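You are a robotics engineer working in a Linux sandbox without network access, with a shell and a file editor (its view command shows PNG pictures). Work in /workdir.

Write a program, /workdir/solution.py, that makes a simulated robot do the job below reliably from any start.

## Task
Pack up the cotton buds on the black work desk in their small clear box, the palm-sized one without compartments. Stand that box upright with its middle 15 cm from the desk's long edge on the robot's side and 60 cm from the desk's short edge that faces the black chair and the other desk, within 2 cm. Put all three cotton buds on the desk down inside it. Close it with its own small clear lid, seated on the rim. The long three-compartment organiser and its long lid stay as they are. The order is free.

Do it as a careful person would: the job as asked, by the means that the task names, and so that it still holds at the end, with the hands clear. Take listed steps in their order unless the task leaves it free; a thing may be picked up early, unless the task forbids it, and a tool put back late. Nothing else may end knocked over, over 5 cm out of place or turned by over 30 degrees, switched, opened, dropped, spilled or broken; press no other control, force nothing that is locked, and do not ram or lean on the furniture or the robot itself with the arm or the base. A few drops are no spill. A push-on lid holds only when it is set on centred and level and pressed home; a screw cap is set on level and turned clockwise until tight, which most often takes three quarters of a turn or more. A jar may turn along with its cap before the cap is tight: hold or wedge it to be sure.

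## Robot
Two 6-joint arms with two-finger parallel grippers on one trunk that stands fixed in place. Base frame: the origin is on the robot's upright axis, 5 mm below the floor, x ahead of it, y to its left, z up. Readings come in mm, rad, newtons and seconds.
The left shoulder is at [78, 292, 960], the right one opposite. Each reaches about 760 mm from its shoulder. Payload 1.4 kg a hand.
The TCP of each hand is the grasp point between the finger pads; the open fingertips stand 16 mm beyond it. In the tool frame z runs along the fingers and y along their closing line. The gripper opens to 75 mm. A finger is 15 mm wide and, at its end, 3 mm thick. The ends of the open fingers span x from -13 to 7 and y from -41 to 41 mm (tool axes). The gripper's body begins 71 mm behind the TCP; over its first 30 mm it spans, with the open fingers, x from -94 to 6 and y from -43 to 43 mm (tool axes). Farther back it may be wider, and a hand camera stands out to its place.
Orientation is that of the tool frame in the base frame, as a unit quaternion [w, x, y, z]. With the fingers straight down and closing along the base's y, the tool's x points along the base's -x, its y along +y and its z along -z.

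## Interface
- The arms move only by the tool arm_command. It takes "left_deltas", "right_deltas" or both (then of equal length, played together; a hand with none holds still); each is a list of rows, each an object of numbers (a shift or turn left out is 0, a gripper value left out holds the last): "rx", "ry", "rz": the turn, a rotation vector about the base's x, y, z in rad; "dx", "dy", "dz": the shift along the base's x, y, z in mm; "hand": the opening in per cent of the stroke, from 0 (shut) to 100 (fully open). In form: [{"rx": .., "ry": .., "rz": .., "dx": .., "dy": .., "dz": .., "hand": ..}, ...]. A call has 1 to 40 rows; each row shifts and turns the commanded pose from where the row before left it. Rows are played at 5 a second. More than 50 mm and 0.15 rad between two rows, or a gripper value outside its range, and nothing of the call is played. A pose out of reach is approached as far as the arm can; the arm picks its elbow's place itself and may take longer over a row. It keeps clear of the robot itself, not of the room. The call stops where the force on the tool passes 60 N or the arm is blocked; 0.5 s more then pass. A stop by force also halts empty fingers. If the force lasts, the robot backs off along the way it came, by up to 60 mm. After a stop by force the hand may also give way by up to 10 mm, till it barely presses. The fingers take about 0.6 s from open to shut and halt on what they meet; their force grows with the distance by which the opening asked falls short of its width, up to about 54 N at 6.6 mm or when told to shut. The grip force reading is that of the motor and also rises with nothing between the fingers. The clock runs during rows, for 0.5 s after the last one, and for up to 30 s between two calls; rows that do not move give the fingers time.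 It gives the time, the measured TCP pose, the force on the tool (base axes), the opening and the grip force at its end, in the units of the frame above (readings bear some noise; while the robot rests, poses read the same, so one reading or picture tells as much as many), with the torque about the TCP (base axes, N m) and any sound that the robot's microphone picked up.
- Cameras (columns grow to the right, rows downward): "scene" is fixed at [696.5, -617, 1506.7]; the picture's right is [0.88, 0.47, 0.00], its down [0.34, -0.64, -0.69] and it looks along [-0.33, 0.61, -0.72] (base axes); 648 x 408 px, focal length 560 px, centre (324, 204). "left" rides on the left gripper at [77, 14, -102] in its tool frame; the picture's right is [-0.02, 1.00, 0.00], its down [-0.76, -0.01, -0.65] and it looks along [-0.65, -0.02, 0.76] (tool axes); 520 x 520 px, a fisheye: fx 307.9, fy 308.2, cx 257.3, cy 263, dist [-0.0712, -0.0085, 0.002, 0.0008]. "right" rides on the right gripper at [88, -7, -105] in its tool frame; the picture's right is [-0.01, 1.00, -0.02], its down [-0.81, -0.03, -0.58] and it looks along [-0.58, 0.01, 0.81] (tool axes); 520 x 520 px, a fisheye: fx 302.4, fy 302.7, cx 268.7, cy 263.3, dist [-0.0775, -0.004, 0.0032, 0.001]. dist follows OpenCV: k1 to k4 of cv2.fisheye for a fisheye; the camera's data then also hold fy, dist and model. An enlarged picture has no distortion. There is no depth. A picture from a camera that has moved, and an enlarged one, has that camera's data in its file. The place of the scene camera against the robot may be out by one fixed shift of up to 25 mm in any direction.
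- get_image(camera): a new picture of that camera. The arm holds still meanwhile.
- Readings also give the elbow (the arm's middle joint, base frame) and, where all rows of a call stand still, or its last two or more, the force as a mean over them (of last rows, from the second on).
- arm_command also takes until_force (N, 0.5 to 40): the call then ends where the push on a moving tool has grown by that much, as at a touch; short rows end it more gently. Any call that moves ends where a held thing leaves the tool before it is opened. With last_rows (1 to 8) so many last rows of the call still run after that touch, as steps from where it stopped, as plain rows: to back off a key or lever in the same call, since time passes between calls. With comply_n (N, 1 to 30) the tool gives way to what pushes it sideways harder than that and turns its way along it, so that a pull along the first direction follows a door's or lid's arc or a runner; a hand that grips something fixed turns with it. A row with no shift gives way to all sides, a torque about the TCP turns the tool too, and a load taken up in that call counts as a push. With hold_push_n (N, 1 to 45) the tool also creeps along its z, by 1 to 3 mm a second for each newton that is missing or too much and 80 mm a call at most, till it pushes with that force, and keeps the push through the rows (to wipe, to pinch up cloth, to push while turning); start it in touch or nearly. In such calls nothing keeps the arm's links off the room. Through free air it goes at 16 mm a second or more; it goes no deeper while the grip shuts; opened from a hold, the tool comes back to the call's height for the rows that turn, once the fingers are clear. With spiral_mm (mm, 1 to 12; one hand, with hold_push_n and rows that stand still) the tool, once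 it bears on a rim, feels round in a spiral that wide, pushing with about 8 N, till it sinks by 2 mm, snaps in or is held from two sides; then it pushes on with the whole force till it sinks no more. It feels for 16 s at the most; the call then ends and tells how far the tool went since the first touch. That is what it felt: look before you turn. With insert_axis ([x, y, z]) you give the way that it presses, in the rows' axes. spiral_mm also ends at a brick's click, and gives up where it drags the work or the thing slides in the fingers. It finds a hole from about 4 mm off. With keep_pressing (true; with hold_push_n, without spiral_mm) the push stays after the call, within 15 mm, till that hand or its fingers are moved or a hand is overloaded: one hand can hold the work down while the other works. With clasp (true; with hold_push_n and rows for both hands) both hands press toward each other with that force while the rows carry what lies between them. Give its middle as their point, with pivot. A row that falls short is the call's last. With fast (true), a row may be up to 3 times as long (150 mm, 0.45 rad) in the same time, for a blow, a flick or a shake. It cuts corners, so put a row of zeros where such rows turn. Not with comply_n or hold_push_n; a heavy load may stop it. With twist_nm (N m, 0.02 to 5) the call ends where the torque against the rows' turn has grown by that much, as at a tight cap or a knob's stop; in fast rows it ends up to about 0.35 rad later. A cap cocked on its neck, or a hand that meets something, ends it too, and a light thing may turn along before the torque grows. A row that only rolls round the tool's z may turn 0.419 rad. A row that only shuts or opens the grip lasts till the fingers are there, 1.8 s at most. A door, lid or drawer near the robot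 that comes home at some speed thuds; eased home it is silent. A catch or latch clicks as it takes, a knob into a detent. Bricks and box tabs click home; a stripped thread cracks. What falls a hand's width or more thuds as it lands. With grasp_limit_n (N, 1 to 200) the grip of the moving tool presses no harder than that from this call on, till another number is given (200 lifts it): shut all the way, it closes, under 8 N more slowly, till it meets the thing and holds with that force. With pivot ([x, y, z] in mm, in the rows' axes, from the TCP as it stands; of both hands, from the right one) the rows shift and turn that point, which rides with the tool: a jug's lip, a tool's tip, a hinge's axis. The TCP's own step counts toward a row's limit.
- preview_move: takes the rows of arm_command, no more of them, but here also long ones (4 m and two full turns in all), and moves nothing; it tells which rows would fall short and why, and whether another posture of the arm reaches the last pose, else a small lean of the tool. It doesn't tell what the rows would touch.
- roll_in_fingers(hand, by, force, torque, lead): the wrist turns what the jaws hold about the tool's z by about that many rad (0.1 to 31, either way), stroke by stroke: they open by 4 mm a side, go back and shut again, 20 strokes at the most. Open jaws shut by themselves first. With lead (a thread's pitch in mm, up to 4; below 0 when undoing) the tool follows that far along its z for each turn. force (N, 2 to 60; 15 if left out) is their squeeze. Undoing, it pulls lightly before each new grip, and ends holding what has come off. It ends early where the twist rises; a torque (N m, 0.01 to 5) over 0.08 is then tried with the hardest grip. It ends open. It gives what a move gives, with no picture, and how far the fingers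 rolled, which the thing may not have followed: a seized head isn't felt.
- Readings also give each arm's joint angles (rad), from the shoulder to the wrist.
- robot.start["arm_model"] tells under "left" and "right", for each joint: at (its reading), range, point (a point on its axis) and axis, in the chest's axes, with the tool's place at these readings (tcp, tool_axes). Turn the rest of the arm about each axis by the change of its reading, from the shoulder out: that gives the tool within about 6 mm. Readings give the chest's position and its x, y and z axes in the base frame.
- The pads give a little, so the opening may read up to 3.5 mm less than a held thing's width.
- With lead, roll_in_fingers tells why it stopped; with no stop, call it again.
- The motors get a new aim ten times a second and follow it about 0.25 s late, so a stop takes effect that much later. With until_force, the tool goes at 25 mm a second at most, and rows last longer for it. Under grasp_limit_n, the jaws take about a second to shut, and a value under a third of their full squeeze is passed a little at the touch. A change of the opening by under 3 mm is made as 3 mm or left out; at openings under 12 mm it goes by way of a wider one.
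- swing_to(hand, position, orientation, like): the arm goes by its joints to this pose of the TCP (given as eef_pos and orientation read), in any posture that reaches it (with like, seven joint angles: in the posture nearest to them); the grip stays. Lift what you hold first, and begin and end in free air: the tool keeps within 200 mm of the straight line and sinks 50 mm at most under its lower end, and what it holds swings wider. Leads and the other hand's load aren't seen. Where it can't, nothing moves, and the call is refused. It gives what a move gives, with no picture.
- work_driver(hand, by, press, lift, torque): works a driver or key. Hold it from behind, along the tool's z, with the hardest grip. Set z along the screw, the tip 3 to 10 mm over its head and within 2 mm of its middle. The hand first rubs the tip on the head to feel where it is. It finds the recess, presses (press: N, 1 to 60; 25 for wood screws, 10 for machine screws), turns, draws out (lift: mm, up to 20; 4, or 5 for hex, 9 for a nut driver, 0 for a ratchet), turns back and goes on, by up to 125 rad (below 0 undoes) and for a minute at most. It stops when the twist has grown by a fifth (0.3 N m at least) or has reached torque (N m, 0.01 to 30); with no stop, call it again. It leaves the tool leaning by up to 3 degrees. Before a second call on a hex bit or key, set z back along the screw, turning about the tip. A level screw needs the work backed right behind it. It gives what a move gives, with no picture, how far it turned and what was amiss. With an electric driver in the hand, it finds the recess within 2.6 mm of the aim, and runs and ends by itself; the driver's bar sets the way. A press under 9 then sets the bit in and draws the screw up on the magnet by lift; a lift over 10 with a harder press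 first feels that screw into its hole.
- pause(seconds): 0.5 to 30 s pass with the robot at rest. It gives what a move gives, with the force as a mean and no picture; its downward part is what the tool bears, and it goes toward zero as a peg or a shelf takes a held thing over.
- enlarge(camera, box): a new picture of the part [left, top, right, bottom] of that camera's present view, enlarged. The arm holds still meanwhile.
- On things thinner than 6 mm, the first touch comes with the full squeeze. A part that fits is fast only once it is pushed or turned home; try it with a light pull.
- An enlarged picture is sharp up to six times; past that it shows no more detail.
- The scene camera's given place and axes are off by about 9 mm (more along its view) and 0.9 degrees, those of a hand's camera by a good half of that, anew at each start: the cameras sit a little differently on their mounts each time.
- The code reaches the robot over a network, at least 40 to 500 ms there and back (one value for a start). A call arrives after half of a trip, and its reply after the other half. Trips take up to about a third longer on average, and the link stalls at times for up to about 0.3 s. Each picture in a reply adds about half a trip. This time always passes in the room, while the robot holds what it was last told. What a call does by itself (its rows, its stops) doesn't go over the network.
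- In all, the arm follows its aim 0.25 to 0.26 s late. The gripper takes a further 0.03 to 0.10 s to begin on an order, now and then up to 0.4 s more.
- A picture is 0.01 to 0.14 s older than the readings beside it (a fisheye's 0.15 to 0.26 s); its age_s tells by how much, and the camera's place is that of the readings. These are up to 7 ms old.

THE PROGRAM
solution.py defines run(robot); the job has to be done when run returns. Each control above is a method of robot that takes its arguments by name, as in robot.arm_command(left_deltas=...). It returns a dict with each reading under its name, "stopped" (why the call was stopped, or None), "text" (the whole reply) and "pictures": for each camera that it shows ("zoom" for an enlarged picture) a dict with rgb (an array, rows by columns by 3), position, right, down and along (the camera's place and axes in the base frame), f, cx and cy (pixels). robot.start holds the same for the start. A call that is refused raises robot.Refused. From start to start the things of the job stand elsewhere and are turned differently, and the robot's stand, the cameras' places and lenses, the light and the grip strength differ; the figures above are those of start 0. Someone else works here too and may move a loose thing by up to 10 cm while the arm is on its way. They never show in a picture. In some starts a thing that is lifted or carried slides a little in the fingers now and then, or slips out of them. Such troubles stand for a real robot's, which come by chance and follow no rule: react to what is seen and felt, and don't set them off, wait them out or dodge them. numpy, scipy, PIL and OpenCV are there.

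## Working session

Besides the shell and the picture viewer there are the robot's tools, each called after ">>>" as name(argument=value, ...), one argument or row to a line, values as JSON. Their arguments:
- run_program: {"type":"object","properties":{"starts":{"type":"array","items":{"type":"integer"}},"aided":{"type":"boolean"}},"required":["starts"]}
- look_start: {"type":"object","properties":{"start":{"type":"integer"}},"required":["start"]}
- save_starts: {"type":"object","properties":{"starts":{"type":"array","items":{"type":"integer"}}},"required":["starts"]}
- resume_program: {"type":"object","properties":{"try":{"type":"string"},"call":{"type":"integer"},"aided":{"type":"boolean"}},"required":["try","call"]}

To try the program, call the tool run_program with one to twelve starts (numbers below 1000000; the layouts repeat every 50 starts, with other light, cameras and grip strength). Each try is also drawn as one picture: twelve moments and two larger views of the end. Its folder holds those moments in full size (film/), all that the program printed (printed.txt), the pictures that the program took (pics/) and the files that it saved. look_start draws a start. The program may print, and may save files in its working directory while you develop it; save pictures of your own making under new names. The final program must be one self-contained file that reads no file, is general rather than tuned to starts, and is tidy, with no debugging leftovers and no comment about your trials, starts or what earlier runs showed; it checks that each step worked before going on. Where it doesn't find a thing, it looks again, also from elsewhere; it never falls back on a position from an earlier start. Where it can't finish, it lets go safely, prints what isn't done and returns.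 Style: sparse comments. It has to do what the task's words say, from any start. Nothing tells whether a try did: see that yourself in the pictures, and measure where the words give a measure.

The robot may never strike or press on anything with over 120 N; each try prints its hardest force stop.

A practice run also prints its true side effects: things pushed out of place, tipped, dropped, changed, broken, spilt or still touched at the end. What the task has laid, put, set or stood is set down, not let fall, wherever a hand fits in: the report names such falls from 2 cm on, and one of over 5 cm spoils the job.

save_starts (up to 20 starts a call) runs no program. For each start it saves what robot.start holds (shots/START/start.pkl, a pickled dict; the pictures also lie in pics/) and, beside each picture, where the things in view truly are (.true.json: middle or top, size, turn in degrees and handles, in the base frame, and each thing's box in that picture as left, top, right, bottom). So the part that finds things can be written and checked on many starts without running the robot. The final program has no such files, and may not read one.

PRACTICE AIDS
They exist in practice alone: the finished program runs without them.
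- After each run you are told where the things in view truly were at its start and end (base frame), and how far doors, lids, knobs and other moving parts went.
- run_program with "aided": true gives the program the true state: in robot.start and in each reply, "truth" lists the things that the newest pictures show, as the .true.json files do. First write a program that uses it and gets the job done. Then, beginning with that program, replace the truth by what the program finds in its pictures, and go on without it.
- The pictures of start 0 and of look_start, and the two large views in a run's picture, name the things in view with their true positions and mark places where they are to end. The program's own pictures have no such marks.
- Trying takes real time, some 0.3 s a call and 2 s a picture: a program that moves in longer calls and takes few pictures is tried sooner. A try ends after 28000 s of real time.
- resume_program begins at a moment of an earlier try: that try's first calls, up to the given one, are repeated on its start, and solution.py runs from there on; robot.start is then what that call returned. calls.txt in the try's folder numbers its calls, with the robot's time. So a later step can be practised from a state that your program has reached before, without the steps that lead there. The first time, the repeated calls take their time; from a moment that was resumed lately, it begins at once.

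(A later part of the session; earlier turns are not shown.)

View /workdir/tmp/ov0.png

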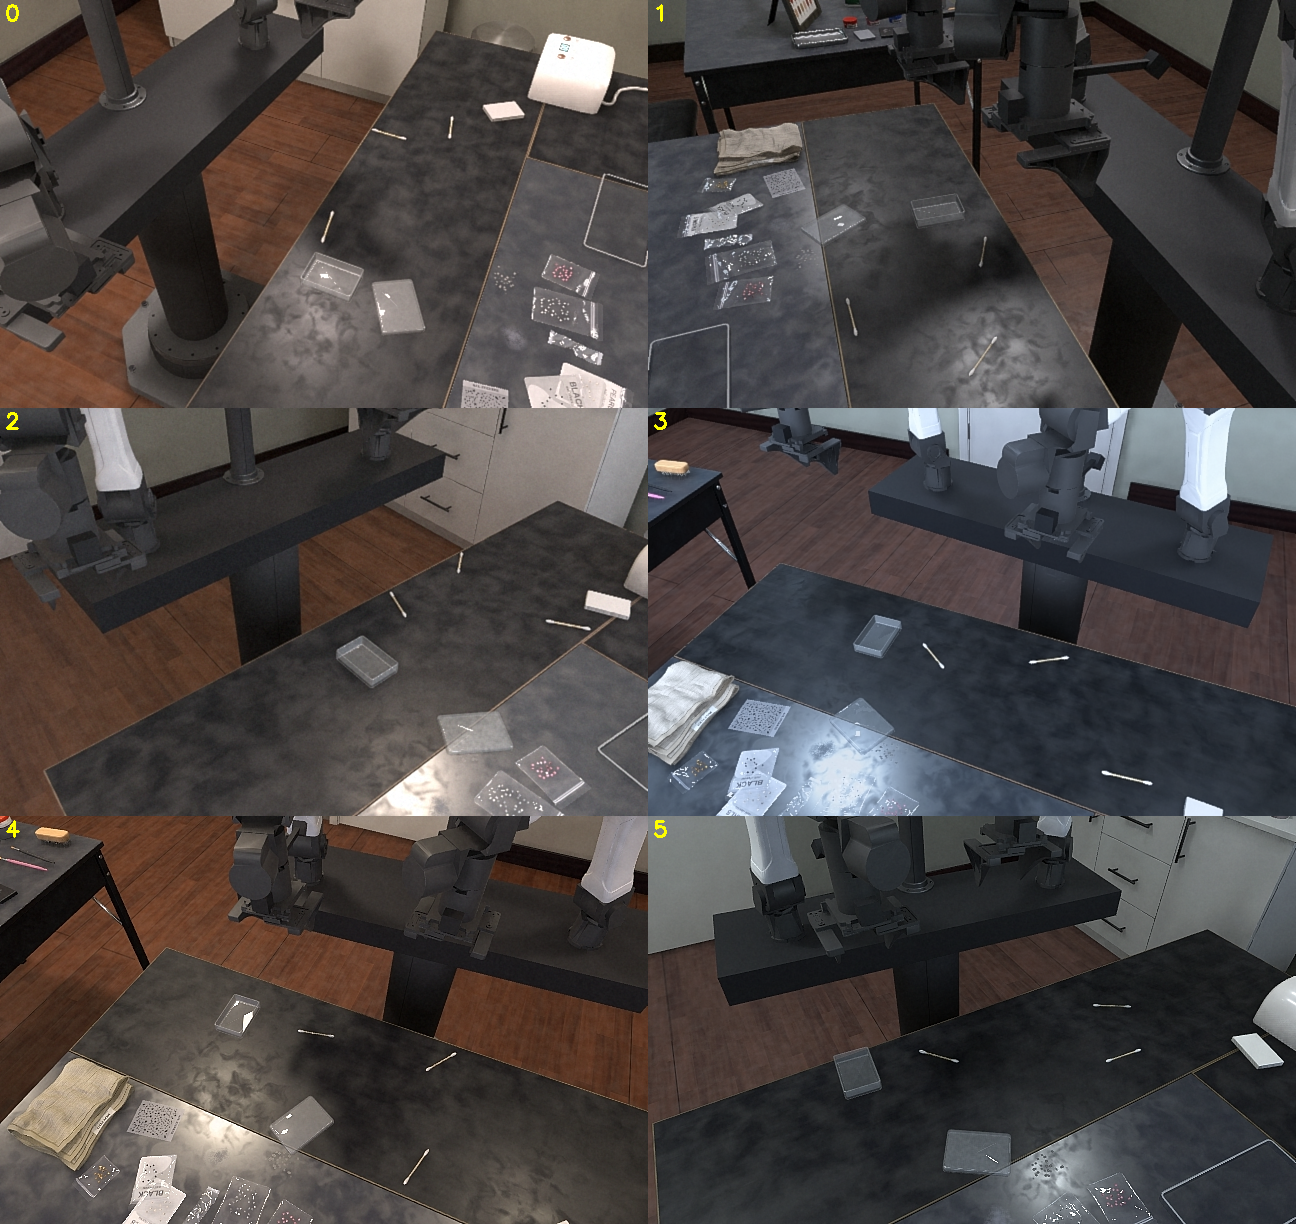

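View /workdir/tmp/ov6.png

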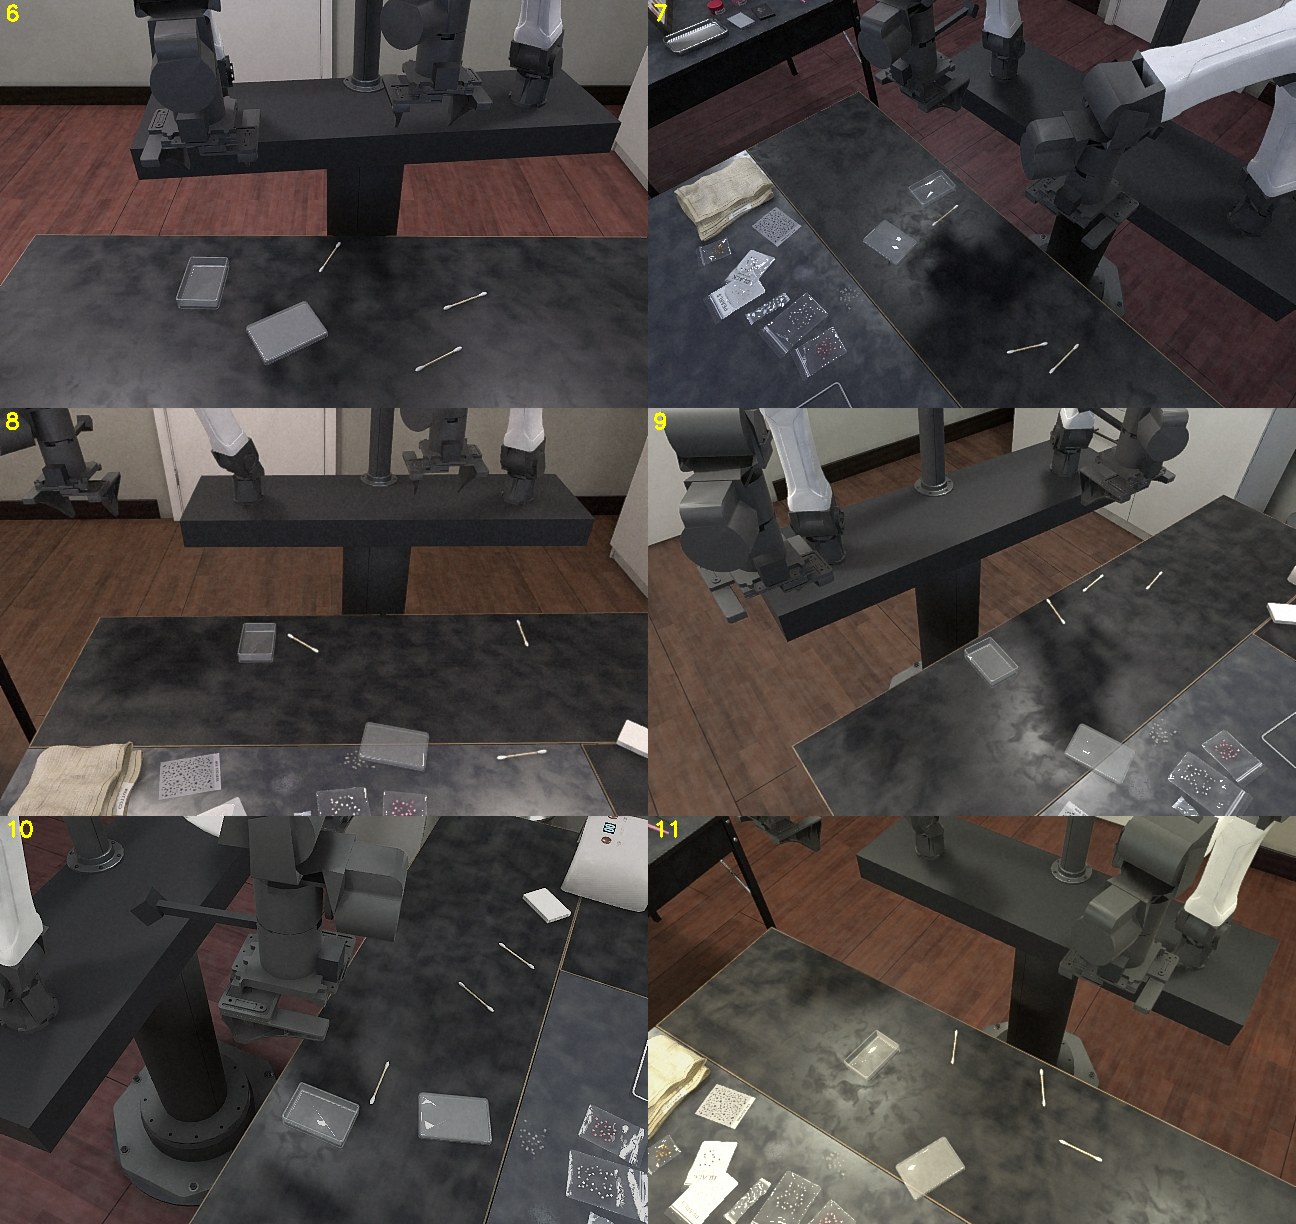

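```bash
cd /workdir; cat > solution.py <<'E'
import pickle, time
import numpy as np
from scipy.spatial.transform import Rotation as Rot

LOG=[]
def strip(r):
    return r
class Rec:
    def __init__(s, robot): s.r=robot; s.last=robot.start; LOG.append(('start',{},robot.start))
    def __getattr__(s,n):
        def f(**k):
            t=time.time()
            out=getattr(s.r,n)(**k)
            LOG.append((n,k,out))
            if 'left_eef_pos' in out: s.last=out
            print(len(LOG)-1,n,'real %.1f'%(time.time()-t),'t',out.get('t'),list(out.get('pictures',{})),out.get('stopped'))
            return out
        return f
def pose(r,h):
    q=r[h+'_orientation']
    return np.array(r[h+'_eef_pos'],float),Rot.from_quat([q[1],q[2],q[3],q[0]])
DOWN=Rot.from_matrix(np.diag([-1.,1,-1]))
def run(robot):
    rb=Rec(robot)
    try: main(rb,robot)
    finally: pickle.dump(LOG,open('log.pkl','wb'))
def main(rb,robot):
    cmd={h:pose(robot.start,h) for h in('left','right')}
    def go(h,p,R=DOWN,hand=None,step=30,still=0,**kw):
        p0,R0=cmd[h]; d=np.array(p,float)-p0; w=(R*R0.inv()).as_rotvec()
        n=int(max(1,np.ceil(np.linalg.norm(d)/step),np.ceil(np.linalg.norm(w)/0.12)))
        row=dict(zip(('dx','dy','dz','rx','ry','rz'),[float(v) for v in np.r_[d,w]/n]))
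        if hand is not None: row['hand']=hand
        r=rb.arm_command(**{h+'_deltas':[row]*n+[{}]*still},**kw)
        cmd[h]=(np.array(p,float),R)
        pm,Rm=pose(r,h)
        print('   cmd',np.round(p,1),'err',np.round(pm-p,1),np.round(np.degrees((Rm*R.inv()).as_rotvec()),2),'F',r[h+'_contact_force'],'w',r[h+'_grip_width'],r[h+'_gripper_force'])
        return r
    print(robot.start['truth'])
    r=rb.enlarge(camera='scene',box=[290,240,440,340]); print(r['text']); print({k:v for k,v in r['pictures']['zoom'].items() if k!='rgb'}, r['pictures']['zoom']['rgb'].shape)
    rb.enlarge(camera='scene',box=[300,190,370,260])
    r=go('right',[450,-127,900]); print(r['text']); print(r.keys())
    r=rb.get_image(camera='right'); print(r['text']); print(r.get('truth'))
    r=rb.enlarge(camera='right',box=[140,140,400,400]); print({k:v for k,v in r['pictures']['zoom'].items() if k!='rgb'}, r['pictures']['zoom']['rgb'].shape)
    go('right',[460,-127,830]); rb.pause(seconds=1); rb.get_image(camera='right'); rb.enlarge(camera='right',box=[140,140,400,400])
    go('right',[470,-127,800]); rb.get_image(camera='right'); rb.enlarge(camera='right',box=[140,140,400,400])
    go('right',[440,-300,820],hand=0); rb.get_image(camera='right'); rb.enlarge(camera='right',box=[200,200,330,330])
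    for d in ([0,0,0],[1,0,0],[1,0,0],[1,0,0],[1,0,0],[-1,0,0],[-1,0,0],[-1,0,0],[-1,0,0],[0,1,0],[0,1,0],[0,1,0],[0,1,0],[0,-1,0],[0,-1,0],[0,-1,0],[0,-1,0],[0,0,1],[0,0,1],[0,0,1],[0,0,1],[0,0,-1],[0,0,-1],[0,0,-1],[0,0,-1]):
        go('right',cmd['right'][0]+2*np.array(d))
    r=go('right',[440,-300,750],step=4,until_force=5); print(r['text'])
    rb.get_image(camera='right'); rb.enlarge(camera='right',box=[200,200,330,330])
    r=rb.pause(seconds=1); print(r['text'])
    r=rb.arm_command(right_deltas=[{'dz':20}]*3); print(r['text'])
    r=rb.preview_move(right_deltas=[{'dx':200}]); print(r['text']); print(r.keys())
E
```

```text
(no output)
```

>>> run_program(
  starts=[0],
  aided=true,
)

```text
start 0: the program ran to its end; ended at 42 s after 46 calls; force stops 0; side effects: none; picture: runs/004_start0/film.png
truly, at the start (base frame, mm): cotton bud box middle [475.0, -127.0, 765.0], turned 4.0 degrees; work desk top [731.0, 139.0, 755.0], turned -87.0 degrees; cotton bud middle [407.0, 264.0, 757.0], turned -177.0 degrees; cotton bud middle [415.0, -27.0, 757.0], turned -77.0 degrees; cotton bud middle [514.0, 349.0, 757.0], turned 104.0 degrees; cotton bud box lid middle [588.0, -124.0, 760.0], turned -56.0 degrees
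truly, at the end (base frame, mm): cotton bud box middle [475.0, -127.0, 765.0], turned 4.0 degrees; work desk top [731.0, 139.0, 755.0], turned -87.0 degrees; cotton bud middle [407.0, 264.0, 757.0], turned -177.0 degrees; cotton bud middle [415.0, -27.0, 757.0], turned -77.0 degrees; cotton bud middle [514.0, 349.0, 757.0], turned 104.0 degrees; cotton bud box lid middle [588.0, -124.0, 760.0], turned -56.0 degrees; nail sticker sheet middle [758.0, -224.0, 756.0], its own corners [[738.0, -272.0, 755.0], [798.0, -257.0, 755.0], [778.0, -177.0, 755.0], [718.0, -192.0, 755.0]], 100% lying open; beige cloth middle [807.0, -366.0, 761.0], its own corners [[889.0, -280.0, 763.0], [883.0, -295.0, 766.0], [883.0, -320.0, 770.0], [885.0, -280.0, 760.0]], 26% lying open; black bead pouch middle [844.0, -157.0, 762.0]
 1.574, 0.005]
right_elbow: [268.9, -299.0, 1143.9]
right joints allow a turn about the tool's z of: [2.094, -2.094]
chest position: [-0.2, 0.0, 959.8]
chest axes: [[1.0, 0.0, 0.0], [0.0, 1.0, 0.0], [0.0, 0.0, 1.0]]
stopped in row 16 (right hand): the force on the tool changed by as much as was asked; the commanded pose now lies on the row's line, as far along as the tool got
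42 get_image real 0.8 t None ['right'] None
43 enlarge real 0.7 t None ['zoom'] None
44 pause real 1.1 t 40.0 [] None
t: 40.0
left_eef_pos: [275.8, 187.3, 1015.0]
left_orientation: [-0.002, -0.001, 1.0, -0.003]
left_contact_force: [0.3, -0.7, 0.1]
left_mean force: [-0.13, -0.27, 0.27]
left_wrist_torque: [0.0, 0.04, 0.01]
left_grip_width: 74.9
left_gripper_force: 0.0
left_joint angles: [0.405, 0.049, 0.0, 1.637, 1.456, 1.564, 0.407]
left_elbow: [89.7, 286.9, 1224.1]
right_eef_pos: [441.8, -298.8, 771.1]
right_orientation: [0.004, 0.001, 1.0, -0.002]
right_contact_force: [-0.3, 0.5, 0.0]
right_mean force: [0.05, 0.32, 0.28]
right_wrist_torque: [-0.01, 0.04, 0.02]
right_grip_width: 0.0
right_gripper_force: 38.3
right_joint angles: [0.003, 0.798, 0.0, 1.566, 0.77, 1.574, 0.005]
right_elbow: [268.9, -299.0, 1143.9]
chest position: [-0.2, 0.0, 959.8]
chest axes: [[1.0, 0.0, 0.0], [0.0, 1.0, 0.0], [0.0, 0.0, 1.0]]
45 arm_command real 0.8 t 41.3 [] None
t: 41.3
left_eef_pos: [275.8, 187.3, 1015.0]
left_orientation: [-0.002, -0.001, 1.0, -0.003]
left_contact_force: [0.0, 0.1, -0.5]
left_wrist_torque: [0.0, 0.04, 0.0]
left_grip_width: 74.9
left_gripper_force: 0.0
left_joint angles: [0.405, 0.049, 0.0, 1.637, 1.456, 1.564, 0.407]
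left_elbow: [89.7, 286.9, 1224.1]
right_eef_pos: [439.4, -299.0, 824.4]
right_orientation: [-0.003, 0.001, 1.0, -0.002]
right_contact_force: [1.2, -0.5, -4.3]
right_wrist_torque: [0.0, -0.04, -0.01]
right_grip_width: 0.0
right_gripper_force: 37.9
right_joint angles: [0.003, 0.707, 0.0, 1.496, 0.942, 1.574, 0.005]
right_elbow: [251.0, -299.1, 1160.8]
right joints allow a turn about the tool's z of: [2.094, -2.094]
chest position: [-0.2, 0.0, 959.8]
chest axes: [[1.0, 0.0, 0.0], [0.0, 1.0, 0.0], [0.0, 0.0, 1.0]]
46 preview_move real 0.2 t None [] None
right hand would fall short: row 1 (row 1: joint 4 at its end (1 is at the shoulder); short by 100.0 mm and 0.0 rad; no clear posture reaches the last pose from here; it does with the tool turned by [0.0, -0.524, 0.0] rad about the base axes)
dict_keys(['stopped', 'text', 'right hand would fall short', 'truth', 'pictures'])
```

```bash
cd /workdir; ls runs/004_start0 runs/004_start0/pics; grep -v '^left_\|^chest\|^right_' runs/004_start0/printed.txt | cut -c1-420 | head -120
```

```text
runs/004_start0:
calls.txt
film
film.png
log.pkl
pics
printed.txt
solution.py

runs/004_start0/pics:
000_left.json
000_left.png
000_right.json
000_right.png
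000_scene.json
000_scene.png
001_zoom.json
001_zoom.png
002_zoom.json
002_zoom.png
004_right.json
004_right.png
005_zoom.json
005_zoom.png
009_right.json
009_right.png
010_zoom.json
010_zoom.png
012_right.json
012_right.png
013_zoom.json
013_zoom.png
016_right.json
016_right.png
017_zoom.json
017_zoom.png
048_right.json
048_right.png
049_zoom.json
049_zoom.png
[{'name': 'cotton bud box', 'centre': [475.0, -127.0, 765.0], 'size': [88.0, 60.0, 20.0], 'yaw': 4.0, 'tilt': 0, 'foot_top_z': [755.0, 775.0]}, {'name': 'work desk', 'top': [731.0, 139.0, 755.0], 'size': [1213.0, 712.0], 'yaw': -87.0}, {'name': 'cotton bud', 'centre': [407.0, 264.0, 757.0], 'size': [73.0, 5.0, 4.0], 'yaw': -177.0, 'tilt': 0, 'foot_top_z': [755.0, 759.0]}, {'name': 'cotton bud', 'centre': [415.0, -27.
1 enlarge real 0.6 t None ['zoom'] None
4.08 times; it has an f, cx and cy of its own
{'position': array([ 696.5, -617. , 1506.7]), 'right': array([0.8823, 0.4706, 0.    ]), 'down': array([ 0.3394, -0.6363, -0.6927]), 'along': array([-0.326 ,  0.6112, -0.7212]), 'f': 2286.8, 'cx': 156.7, 'cy': -146.9, 'age_s': 0.05} (408, 648, 3)
2 enlarge real 0.5 t None ['zoom'] None
3 arm_command real 2.3 t 4.0 [] None
   cmd [ 450 -127  900] err [-0.8 -0.8  2.5] [ 0.34 -0.34  0.  ] F [4.5, 1.2, 1.2] w 74.9 0.0
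t: 4.0
right joints allow a turn about the tool's z of: [1.571, -2.443]
dict_keys(['stopped', 'text', 't', 'left_eef_pos', 'left_orientation', 'left_contact_force', 'left_wrist_torque', 'left_grip_width', 'left_gripper_force', 'left_joint angles', 'left_elbow', 'right_eef_pos', 'right_orientation', 'right_contact_force', 'right_wrist_torque', 'right_grip_width', 'right_gripper_force', 'right_joint angles', 'right_elbow', "right joints allow a turn about the tool's z of", 'chest position'
4 get_image real 0.9 t None ['right'] None
taken
[{'name': 'cotton bud box', 'centre': [475.0, -127.0, 765.0], 'size': [88.0, 60.0, 20.0], 'yaw': 4.0, 'tilt': 0, 'foot_top_z': [755.0, 775.0]}, {'name': 'work desk', 'top': [731.0, 139.0, 755.0], 'size': [1213.0, 712.0], 'yaw': -87.0}, {'name': 'cotton bud', 'centre': [407.0, 264.0, 757.0], 'size': [73.0, 5.0, 4.0], 'yaw': -177.0, 'tilt': 0, 'foot_top_z': [755.0, 759.0]}, {'name': 'cotton bud', 'centre': [415.0, -27.
5 enlarge real 0.8 t None ['zoom'] None
{'position': array([ 361.1, -135.4, 1004.5]), 'right': array([0.0144, 0.9995, 0.0291]), 'down': array([ 0.809 , -0.0287,  0.587 ]), 'along': array([ 0.5876,  0.015 , -0.8091]), 'f': 501.7, 'cx': 256.6, 'cy': 243.8, 'age_s': 0.238} (520, 520, 3)
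6 arm_command real 1.0 t 5.7 [] None
   cmd [ 460 -127  830] err [0.3 2.  6.5] [ 0.34 -0.57 -0.11] F [3.5, 1.6, 1.1] w 74.9 0.0
7 pause real 1.2 t 7.4 [] None
8 get_image real 0.9 t None ['right'] None
9 enlarge real 0.8 t None ['zoom'] None
10 arm_command real 0.8 t 9.0 [] None
   cmd [ 470 -127  800] err [-4.   0.9  3.1] [0.   0.34 0.  ] F [-6.1, -1.6, 0.9] w 74.9 0.1
11 get_image real 0.8 t None ['right'] None
12 enlarge real 0.8 t None ['zoom'] None
13 arm_command real 1.4 t 11.4 [] None
   cmd [ 440 -300  820] err [-0.3  0.9 -4.9] [-0.11  0.92 -0.34] F [5.4, 0.4, -0.4] w 0.0 38.2
14 get_image real 1.1 t None ['right'] None
15 enlarge real 0.7 t None ['zoom'] None
16 arm_command real 0.7 t 12.8 [] None
   cmd [ 440. -300.  820.] err [-0.3  0.6 -5. ] [-0.11  0.92 -0.34] F [4.8, 0.5, -1.3] w 0.0 37.5
17 arm_command real 0.7 t 13.6 [] None
   cmd [ 442. -300.  820.] err [-2.4  0.4 -5. ] [-0.11  0.92 -0.34] F [2.6, -0.2, -0.7] w 0.0 38.0
18 arm_command real 0.7 t 14.5 [] None
   cmd [ 444. -300.  820.] err [-2.9  0.4 -3.7] [-0.11  0.69 -0.34] F [-2.2, -0.2, -0.4] w 0.0 37.3
19 arm_command real 0.6 t 15.4 [] None
   cmd [ 446. -300.  820.] err [-1.7  0.4 -1.6] [-0.11  0.34 -0.34] F [-2.8, 0.1, -0.6] w 0.0 37.7
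20 arm_command real 0.6 t 16.2 [] None
   cmd [ 448. -300.  820.] err [-0.6  0.2  1.4] [-0.11 -0.11 -0.34] F [-3.5, 0.4, 0.2] w 0.0 37.9
21 arm_command real 0.6 t 17.1 [] None
   cmd [ 446. -300.  820.] err [ 1.6 -0.2  1.5] [-0.11 -0.23 -0.34] F [2.6, 0.2, -0.6] w 0.0 38.0
22 arm_command real 0.9 t 18.0 [] None
   cmd [ 444. -300.  820.] err [ 0.4 -0.4 -0.3] [-0.11  0.34 -0.23] F [6.5, 1.1, 0.3] w 0.0 38.2
23 arm_command real 0.6 t 18.9 [] None
   cmd [ 442. -300.  820.] err [-1.2  0.3 -3.2] [-0.11  0.92 -0.23] F [5.9, 0.2, -0.6] w 0.0 38.1
24 arm_command real 0.8 t 19.9 [] None
   cmd [ 440. -300.  820.] err [-2.4  1.  -4. ] [-0.23  0.8  -0.11] F [8.2, 0.0, -1.0] w 0.0 38.2
25 arm_command real 0.6 t 20.8 [] None
   cmd [ 440. -298.  820.] err [-2.6 -0.6 -3.9] [-0.23  0.8   0.  ] F [1.9, -0.4, -1.6] w 0.0 38.2
26 arm_command real 0.6 t 21.7 [] None
   cmd [ 440. -296.  820.] err [-2.5 -2.2 -4. ] [-0.23  0.8   0.  ] F [3.5, -0.5, -0.6] w 0.0 37.4
27 arm_command real 0.6 t 22.6 [] None
   cmd [ 440. -294.  820.] err [-2.7 -1.8 -4.1] [-0.23  0.8   0.  ] F [3.3, -1.0, -0.9] w 0.0 38.4
28 arm_command real 0.7 t 23.4 [] None
   cmd [ 440. -292.  820.] err [-2.8 -1.8 -3.8] [-0.23  0.8   0.  ] F [1.6, 0.6, -0.7] w 0.0 37.6
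29 arm_command real 0.6 t 24.3 [] None
   cmd [ 440. -294.  820.] err [-2.7 -0.5 -4. ] [-0.23  0.8  -0.11] F [3.2, -0.8, -0.4] w 0.0 37.5
30 arm_command real 0.6 t 25.2 [] None
   cmd [ 440. -296.  820.] err [-2.5  0.6 -3.9] [-0.23  0.8  -0.23] F [3.9, 0.3, -1.0] w 0.0 37.6
31 arm_command real 0.6 t 26.1 [] None
   cmd [ 440. -298.  820.] err [-2.4  1.8 -4. ] [-0.23  0.8  -0.23] F [2.5, 1.1, -1.4] w 0.0 37.8
32 arm_command real 0.6 t 26.9 [] None
   cmd [ 440. -300.  820.] err [-2.6  1.  -3.8] [-0.23  0.8  -0.23] F [4.6, 0.5, -0.7] w 0.0 37.4
33 arm_command real 0.5 t 27.8 [] None
   cmd [ 440. -300.  822.] err [-2.5  1.  -5.3] [-0.23  0.69 -0.23] F [2.3, 0.8, -1.5] w 0.0 38.0
34 arm_command real 0.7 t 28.7 [] None
   cmd [ 440. -300.  824.] err [-2.3  1.2 -5.8] [-0.23  0.57 -0.23] F [1.9, 0.3, -1.7] w 0.0 38.7
35 arm_command real 0.6 t 29.6 [] None
   cmd [ 440. -300.  826.] err [-3.6  1.1 -6.3] [-0.23  0.8  -0.23] F [0.9, 0.9, -1.8] w 0.0 38.0
36 arm_command real 0.7 t 30.4 [] None
   cmd [ 440. -300.  828.] err [-4.2  0.9 -7.4] [-0.23  1.03 -0.23] F [-0.1, 0.2, -1.8] w 0.0 37.6
37 arm_command real 0.7 t 31.3 [] None
   cmd [ 440. -300.  826.] err [-4.1  1.  -5.5] [-0.23  1.03 -0.23] F [-0.1, 0.6, -2.3] w 0.0 37.9
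38 arm_command real 0.6 t 32.2 [] None
   cmd [ 440. -300.  824.] err [-3.9  1.  -3.6] [-0.23  0.92 -0.23] F [1.0, 0.1, -0.9] w 0.0 37.9
39 arm_command real 0.6 t 33.0 [] None
   cmd [ 440. -300.  822.] err [-2.8  1.7 -1.9] [-0.23  0.57 -0.11] F [5.6, -0.2, -1.8] w 0.0 37.9
40 arm_command real 0.7 t 33.9 [] None
   cmd [ 440. -300.  820.] err [-0.7  1.1 -0.4] [-0.23  0.23 -0.23] F [2.2, 1.3, 0.2] w 0.0 38.0
41 arm_command real 2.6 t 37.9 [] stopped in row 16 (right hand): the force on the tool changed by as much as was asked; the commanded pose now lies on the row's line, as far along as the tool got
   cmd [ 440 -300  750] err [ 1.8  1.2 21.1] [-0.23 -0.46 -0.11] F [-1.4, 0.2, -0.7] w 0.0 38.1
t: 37.9
right joints allow a turn about the tool's z of: [2.094, -2.094]
stopped in row 16 (right hand): the force on the tool changed by as much as was asked; the commanded pose now lies on the row's line, as far along as the tool got
42 get_image real 0.8 t None ['right'] None
43 enlarge real 0.7 t None ['zoom'] None
44 pause real 1.1 t 40.0 [] None
t: 40.0
45 arm_command real 0.8 t 41.3 [] None
t: 41.3
right joints allow a turn about the tool's z of: [2.094, -2.094]
46 preview_move real 0.2 t None [] None
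right hand would fall short: row 1 (row 1: joint 4 at its end (1 is at the shoulder); short by 100.0 mm and 0.0 rad; no clear posture reaches the last pose from here; it does with the tool turned by [0.0, -0.524, 0.0] rad about the base axes)
dict_keys(['stopped', 'text', 'right hand would fall short', 'truth', 'pictures'])
```

```bash
cd /workdir; cat > tmp/mont.py <<'E'
import sys, cv2, numpy as np
out=sys.argv[1]; cols=int(sys.argv[2]); ims=[cv2.imread(f) for f in sys.argv[3:]]
H=max(i.shape[0] for i in ims); W=max(i.shape[1] for i in ims)
ims=[cv2.copyMakeBorder(i,0,H-i.shape[0],0,W-i.shape[1],0) for i in ims]
while len(ims)%cols: ims.append(np.zeros_like(ims[0]))
cv2.imwrite(out,np.vstack([np.hstack(ims[i:i+cols]) for i in range(0,len(ims),cols)]))
E
P=runs/004_start0/pics; python3 tmp/mont.py tmp/a.png 2 $P/001_zoom.png $P/002_zoom.png;  python3 tmp/mont.py tmp/b.png 3 $P/004_right.png $P/005_zoom.png $P/010_zoom.png $P/012_right.png $P/013_zoom.png $P/049_zoom.png
```

```text
(no output)
```

View /workdir/tmp/a.png

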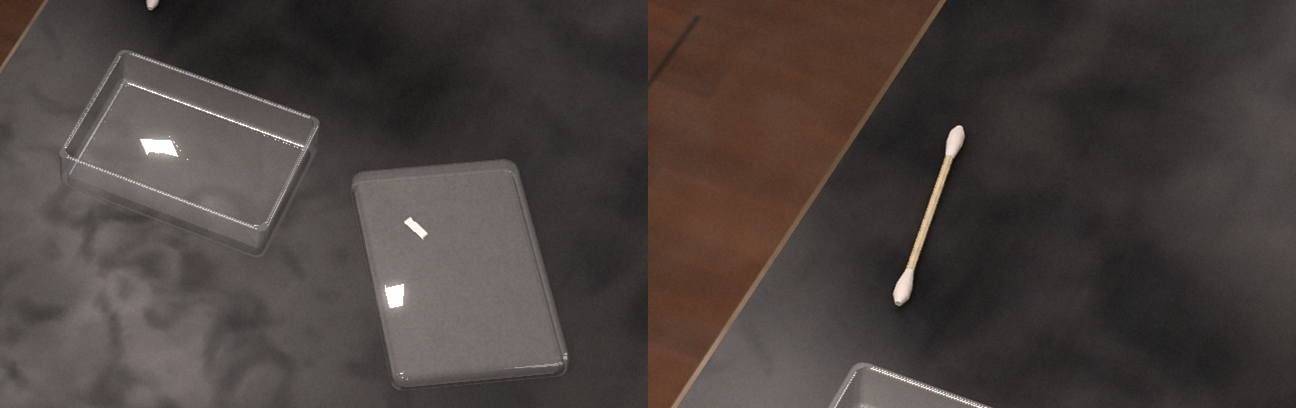

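View /workdir/tmp/b.png

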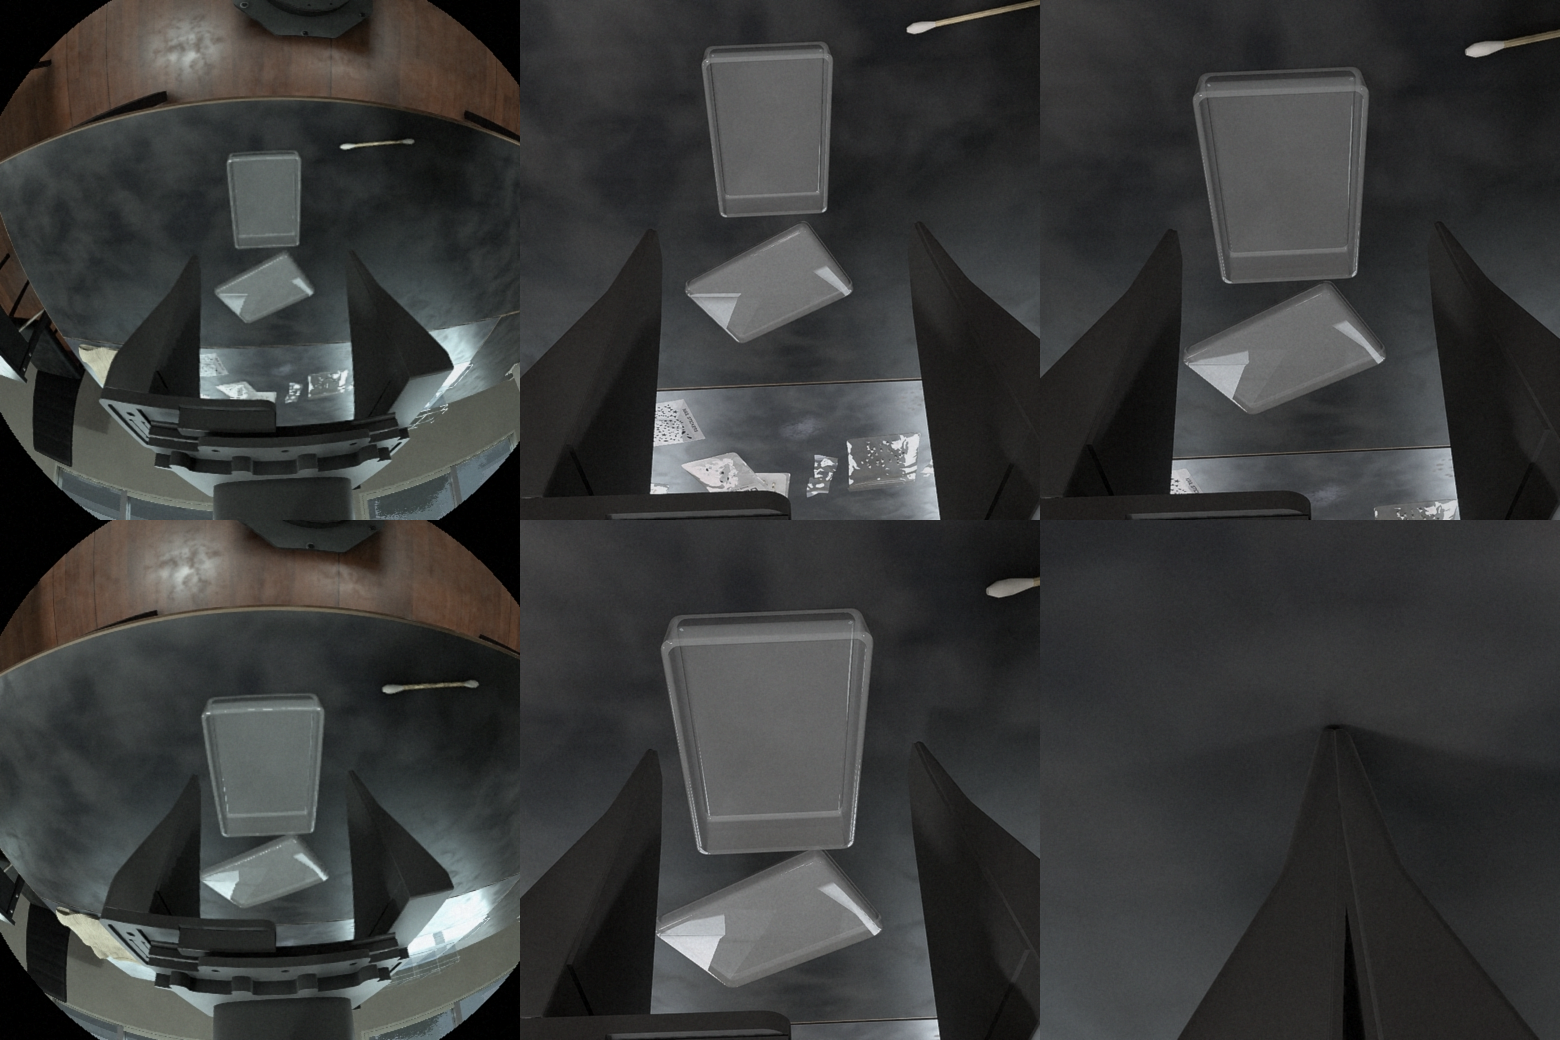

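```bash
cd /workdir; cat > tmp/kin0.py <<'E'
import pickle, numpy as np
from scipy.spatial.transform import Rotation as Rot
np.set_printoptions(precision=3,suppress=True,linewidth=200)
J=[0,1,3,4,5,6]
def fk(m,q):
    R=np.eye(3); t=np.zeros(3)
    for j,qq in zip(J,q):
        a=np.array(m['axis'][j]); a=a/np.linalg.norm(a); p=np.array(m['point'][j])
        Rj=Rot.from_rotvec(a*(qq-m['at'][j])).as_matrix()
        t=t+R@(p-Rj@p); R=R@Rj
    return R@np.array(m['tcp'])+t+[0,0,960], R@np.array(m['tool_axes']).T
def ik(m,p,R,q):
    q=np.array(q,float)
    for i in range(20):
        p0,R0=fk(m,q); e=np.r_[p-p0,Rot.from_matrix(R@R0.T).as_rotvec()*200]
        Jm=[]
        for k in range(6):
            d=q.copy(); d[k]+=1e-5; p1,R1=fk(m,d); Jm.append(np.r_[p1-p0,Rot.from_matrix(R1@R0.T).as_rotvec()*200]/1e-5)
        q+=np.linalg.solve(np.array(Jm).T,e)
    return q
def pose(r,h):
    q=r[h+'_orientation']
    return np.array(r[h+'_eef_pos'],float),Rot.from_quat([q[1],q[2],q[3],q[0]]).as_matrix()
if __name__=='__main__':
    L=pickle.load(open('runs/004_start0/log.pkl','rb'))
    st=L[0][2]; m=st['arm_model']['right']
    for h in ('left','right'):
        mm=st['arm_model'][h]
        print(h,'zero pose',fk(mm,[0,0,np.pi/2,np.pi/2,np.pi/2,0]))
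    p,R=pose(st,'right')
    for n,k,r in L[1:]:
        if n!='arm_command': continue
        for row in k['right_deltas']:
            p=p+[row.get(a,0) for a in('dx','dy','dz')]; R=Rot.from_rotvec([row.get(a,0) for a in('rx','ry','rz')]).as_matrix()@R
        q=np.array(r['right_joint angles'])[J]
        pf,Rf=fk(m,q); pm,Rm=pose(r,'right')
        qc=ik(m,p,R,q); qm=ik(m,pm,Rm,q)
        print('fk-read',np.round(pf-pm,1),'q',q,'q-qc mrad',np.round((q-qc)*1000,0), r['right_contact_force'])
E
python3 tmp/kin0.py
```

```text
left zero pose (array([ 280.99 ,  300.019, 1043.675]), array([[-1.,  0., -0.],
       [ 0.,  1., -0.],
       [ 0., -0., -1.]]))
right zero pose (array([ 281.035, -299.996, 1043.71 ]), array([[-1., -0., -0.],
       [ 0.,  1., -0.],
       [ 0., -0., -1.]]))
fk-read [-0.  -0.  -0.3] q [0.377 0.817 0.986 1.333 1.567 0.377] q-qc mrad [ -2. -13.  14.  -7.  -4.  -2.] [4.5, 1.2, 1.2]
fk-read [ 0.1 -0.2 -0.4] q [0.374 0.899 1.101 1.129 1.569 0.375] q-qc mrad [  2. -16.   4.   0.  -2.   3.] [3.5, 1.6, 1.1]
fk-read [0.4 0.1 0.2] q [0.368 0.981 1.084 1.08  1.569 0.368] q-qc mrad [  4. -15.  16.   3.  -2.   4.] [-6.1, -1.6, 0.9]
fk-read [-0.5 -0.2 -0.4] q [0.002 0.733 1.494 0.932 1.573 0.007] q-qc mrad [  2.  22. -13.   8.   2.   7.] [5.4, 0.4, -0.4]
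fk-read [-0.5  0.2 -0.3] q [0.002 0.733 1.494 0.932 1.573 0.009] q-qc mrad [  2.  22. -13.   8.   2.   9.] [4.8, 0.5, -1.3]
fk-read [0.3 0.3 0.1] q [0.002 0.733 1.492 0.932 1.573 0.007] q-qc mrad [ 2. 15. -2.  2.  2.  7.] [2.6, -0.2, -0.7]
fk-read [0.5 0.3 0.2] q [0.002 0.733 1.485 0.935 1.573 0.007] q-qc mrad [ 2.  7.  4. -0.  2.  7.] [-2.2, -0.2, -0.4]
fk-read [ 0.1  0.2 -0.2] q [0.002 0.735 1.473 0.939 1.573 0.005] q-qc mrad [ 2.  2.  5. -2.  2.  5.] [-2.8, 0.1, -0.6]
fk-read [-0.5  0.4 -0.2] q [0.002 0.735 1.459 0.948 1.573 0.005] q-qc mrad [ 2. -5.  4.  2.  2.  5.] [-3.5, 0.4, 0.2]
fk-read [0.1 0.1 0.4] q [0.    0.733 1.459 0.946 1.573 0.005] q-qc mrad [ 0.  0. -9.  5.  2.  5.] [2.6, 0.2, -0.6]
fk-read [ 0.2  0.2 -0.3] q [0.    0.733 1.471 0.942 1.573 0.003] q-qc mrad [  0.   7. -10.   7.   2.   3.] [6.5, 1.1, 0.3]
fk-read [-0.2  0.3 -0.1] q [0.002 0.733 1.485 0.939 1.573 0.005] q-qc mrad [ 2. 15. -9.  9.  2.  5.] [5.9, 0.2, -0.6]
fk-read [ 0.2 -0.2 -0.1] q [0.003 0.723 1.506 0.927 1.574 0.005] q-qc mrad [ 3. 12. -1.  3.  3.  5.] [8.2, 0.0, -1.0]
fk-read [-0.3 -0.6 -0.6] q [0.003 0.723 1.508 0.927 1.574 0.005] q-qc mrad [-2. 12.  1.  3.  3.  0.] [1.9, -0.4, -1.6]
fk-read [-0.1 -0.1  0.2] q [0.005 0.721 1.508 0.927 1.574 0.007] q-qc mrad [-4. 10.  2.  3.  3. -2.] [3.5, -0.5, -0.6]
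fk-read [ 0.1 -0.4  0.3] q [0.01  0.721 1.508 0.927 1.574 0.012] q-qc mrad [-4. 10.  2.  3.  3. -2.] [3.3, -1.0, -0.9]
fk-read [0.1 0.  0. ] q [0.016 0.721 1.508 0.927 1.574 0.016] q-qc mrad [-3. 10.  2.  3.  3. -3.] [1.6, 0.6, -0.7]
fk-read [ 0.5 -0.   0.1] q [0.014 0.721 1.508 0.925 1.574 0.016] q-qc mrad [-0. 10.  2.  1.  3.  2.] [3.2, -0.8, -0.4]
fk-read [0.3 0.1 0. ] q [0.012 0.721 1.508 0.925 1.574 0.016] q-qc mrad [ 3. 10.  2.  1.  3.  7.] [3.9, 0.3, -1.0]
fk-read [-0.2 -0.   0.2] q [0.01  0.721 1.508 0.927 1.574 0.012] q-qc mrad [ 5. 10.  1.  3.  3.  7.] [2.5, 1.1, -1.4]
fk-read [ 0.5 -0.1 -0.1] q [0.003 0.721 1.508 0.925 1.574 0.007] q-qc mrad [ 3. 10.  1.  1.  3.  7.] [4.6, 0.5, -0.7]
fk-read [-0.1 -0.1 -0.5] q [0.003 0.721 1.508 0.927 1.574 0.007] q-qc mrad [ 3. 13.  5. -3.  3.  7.] [2.3, 0.8, -1.5]
fk-read [-0.1 -0.3 -0.1] q [0.003 0.716 1.508 0.929 1.574 0.007] q-qc mrad [ 3. 11.  8. -8.  3.  7.] [1.9, 0.3, -1.7]
fk-read [ 0.3 -0.2  0.1] q [0.003 0.712 1.508 0.935 1.574 0.007] q-qc mrad [ 3. 10. 11. -8.  3.  7.] [0.9, 0.9, -1.8]
fk-read [ 0.2  0.  -0.1] q [0.003 0.712 1.506 0.941 1.574 0.007] q-qc mrad [ 3. 13. 13. -8.  3.  7.] [-0.1, 0.2, -1.8]
fk-read [ 0.1 -0.1 -0. ] q [0.003 0.712 1.506 0.941 1.574 0.007] q-qc mrad [ 3. 10.  9. -2.  3.  7.] [-0.1, 0.6, -2.3]
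fk-read [ 0.4 -0.1 -0. ] q [0.003 0.712 1.506 0.939 1.574 0.007] q-qc mrad [3. 7. 6. 2. 3. 7.] [1.0, 0.1, -0.9]
fk-read [ 0.5 -0.   0. ] q [0.005 0.712 1.506 0.934 1.574 0.007] q-qc mrad [5. 4. 3. 4. 3. 7.] [5.6, -0.2, -1.8]
fk-read [ 0.  -0.2  0.2] q [0.003 0.712 1.506 0.927 1.574 0.007] q-qc mrad [ 3.  1. -1.  3.  3.  7.] [2.2, 1.3, 0.2]
fk-read [-0.3 -0.4  0. ] q [0.003 0.798 1.566 0.77  1.574 0.005] q-qc mrad [  3. -47. -12.  51.   3.   5.] [-1.4, 0.2, -0.7]
fk-read [ 0.4 -0.2 -0.2] q [0.003 0.707 1.496 0.942 1.574 0.005] q-qc mrad [  3. -20. -26.  49.   3.   5.] [1.2, -0.5, -4.3]
```

```bash
cd /workdir; cat > tmp/proj0.py <<'E'
import pickle, numpy as np, cv2
L=pickle.load(open('runs/004_start0/log.pkl','rb'))
def proj(c,P):
    P=np.atleast_2d(P)-c['position']; x,y,z=P@c['right'],P@c['down'],P@c['along']
    if c.get('model')=='fisheye':
        r=np.hypot(x,y); th=np.arctan2(r,z); k=c['dist']; td=th*(1+k[0]*th**2+k[1]*th**4+k[2]*th**6+k[3]*th**8)
        return np.c_[c['f']*td*x/r+c['cx'],c['fy']*td*y/r+c['cy']]
    return np.c_[c['f']*x/z+c['cx'],c['f']*y/z+c['cy']]
ims=[]
for i in (1,5,12,43):
    c=L[i][2]['pictures']['zoom']; im=c['rgb'][:,:,::-1].copy()
    for t in L[0][2]['truth']:
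        if 'centre' not in t: continue
        a=np.radians(t['yaw']); u=np.array([np.cos(a),np.sin(a),0]); v=np.array([-u[1],u[0],0]); s=np.array(t['size'])/2
        for z in(-1,1):
            P=[t['centre']+u*s[0]*i_+v*s[1]*j+np.array([0,0,z*s[2]]) for i_,j in((1,1),(1,-1),(-1,-1),(-1,1))]
            cv2.polylines(im,[np.int32(proj(c,P)*16)],True,(0,255,0) if z>0 else (0,0,255),1,cv2.LINE_AA,4)
    r=[l for l in L[:i] if 'right_eef_pos' in l[2]][-1][2]
    from scipy.spatial.transform import Rotation as Rot
    q=r['right_orientation']; R=Rot.from_quat([*q[1:],q[0]]).as_matrix(); w=r['right_grip_width']/2
    for x in(-13,0,7):
        for s in(-1,1):
            p=proj(c,R@[x,s*w,16]+r['right_eef_pos'])[0]; cv2.circle(im,tuple(np.int32(p)),2,(0,255,255),-1)
    ims.append(cv2.copyMakeBorder(im,0,520-im.shape[0],0,648-im.shape[1],0))
cv2.imwrite('tmp/a.png',np.vstack([np.hstack(ims[:2]),np.hstack(ims[2:])]))
E
python3 tmp/proj0.py
```

```text
(no output)
```

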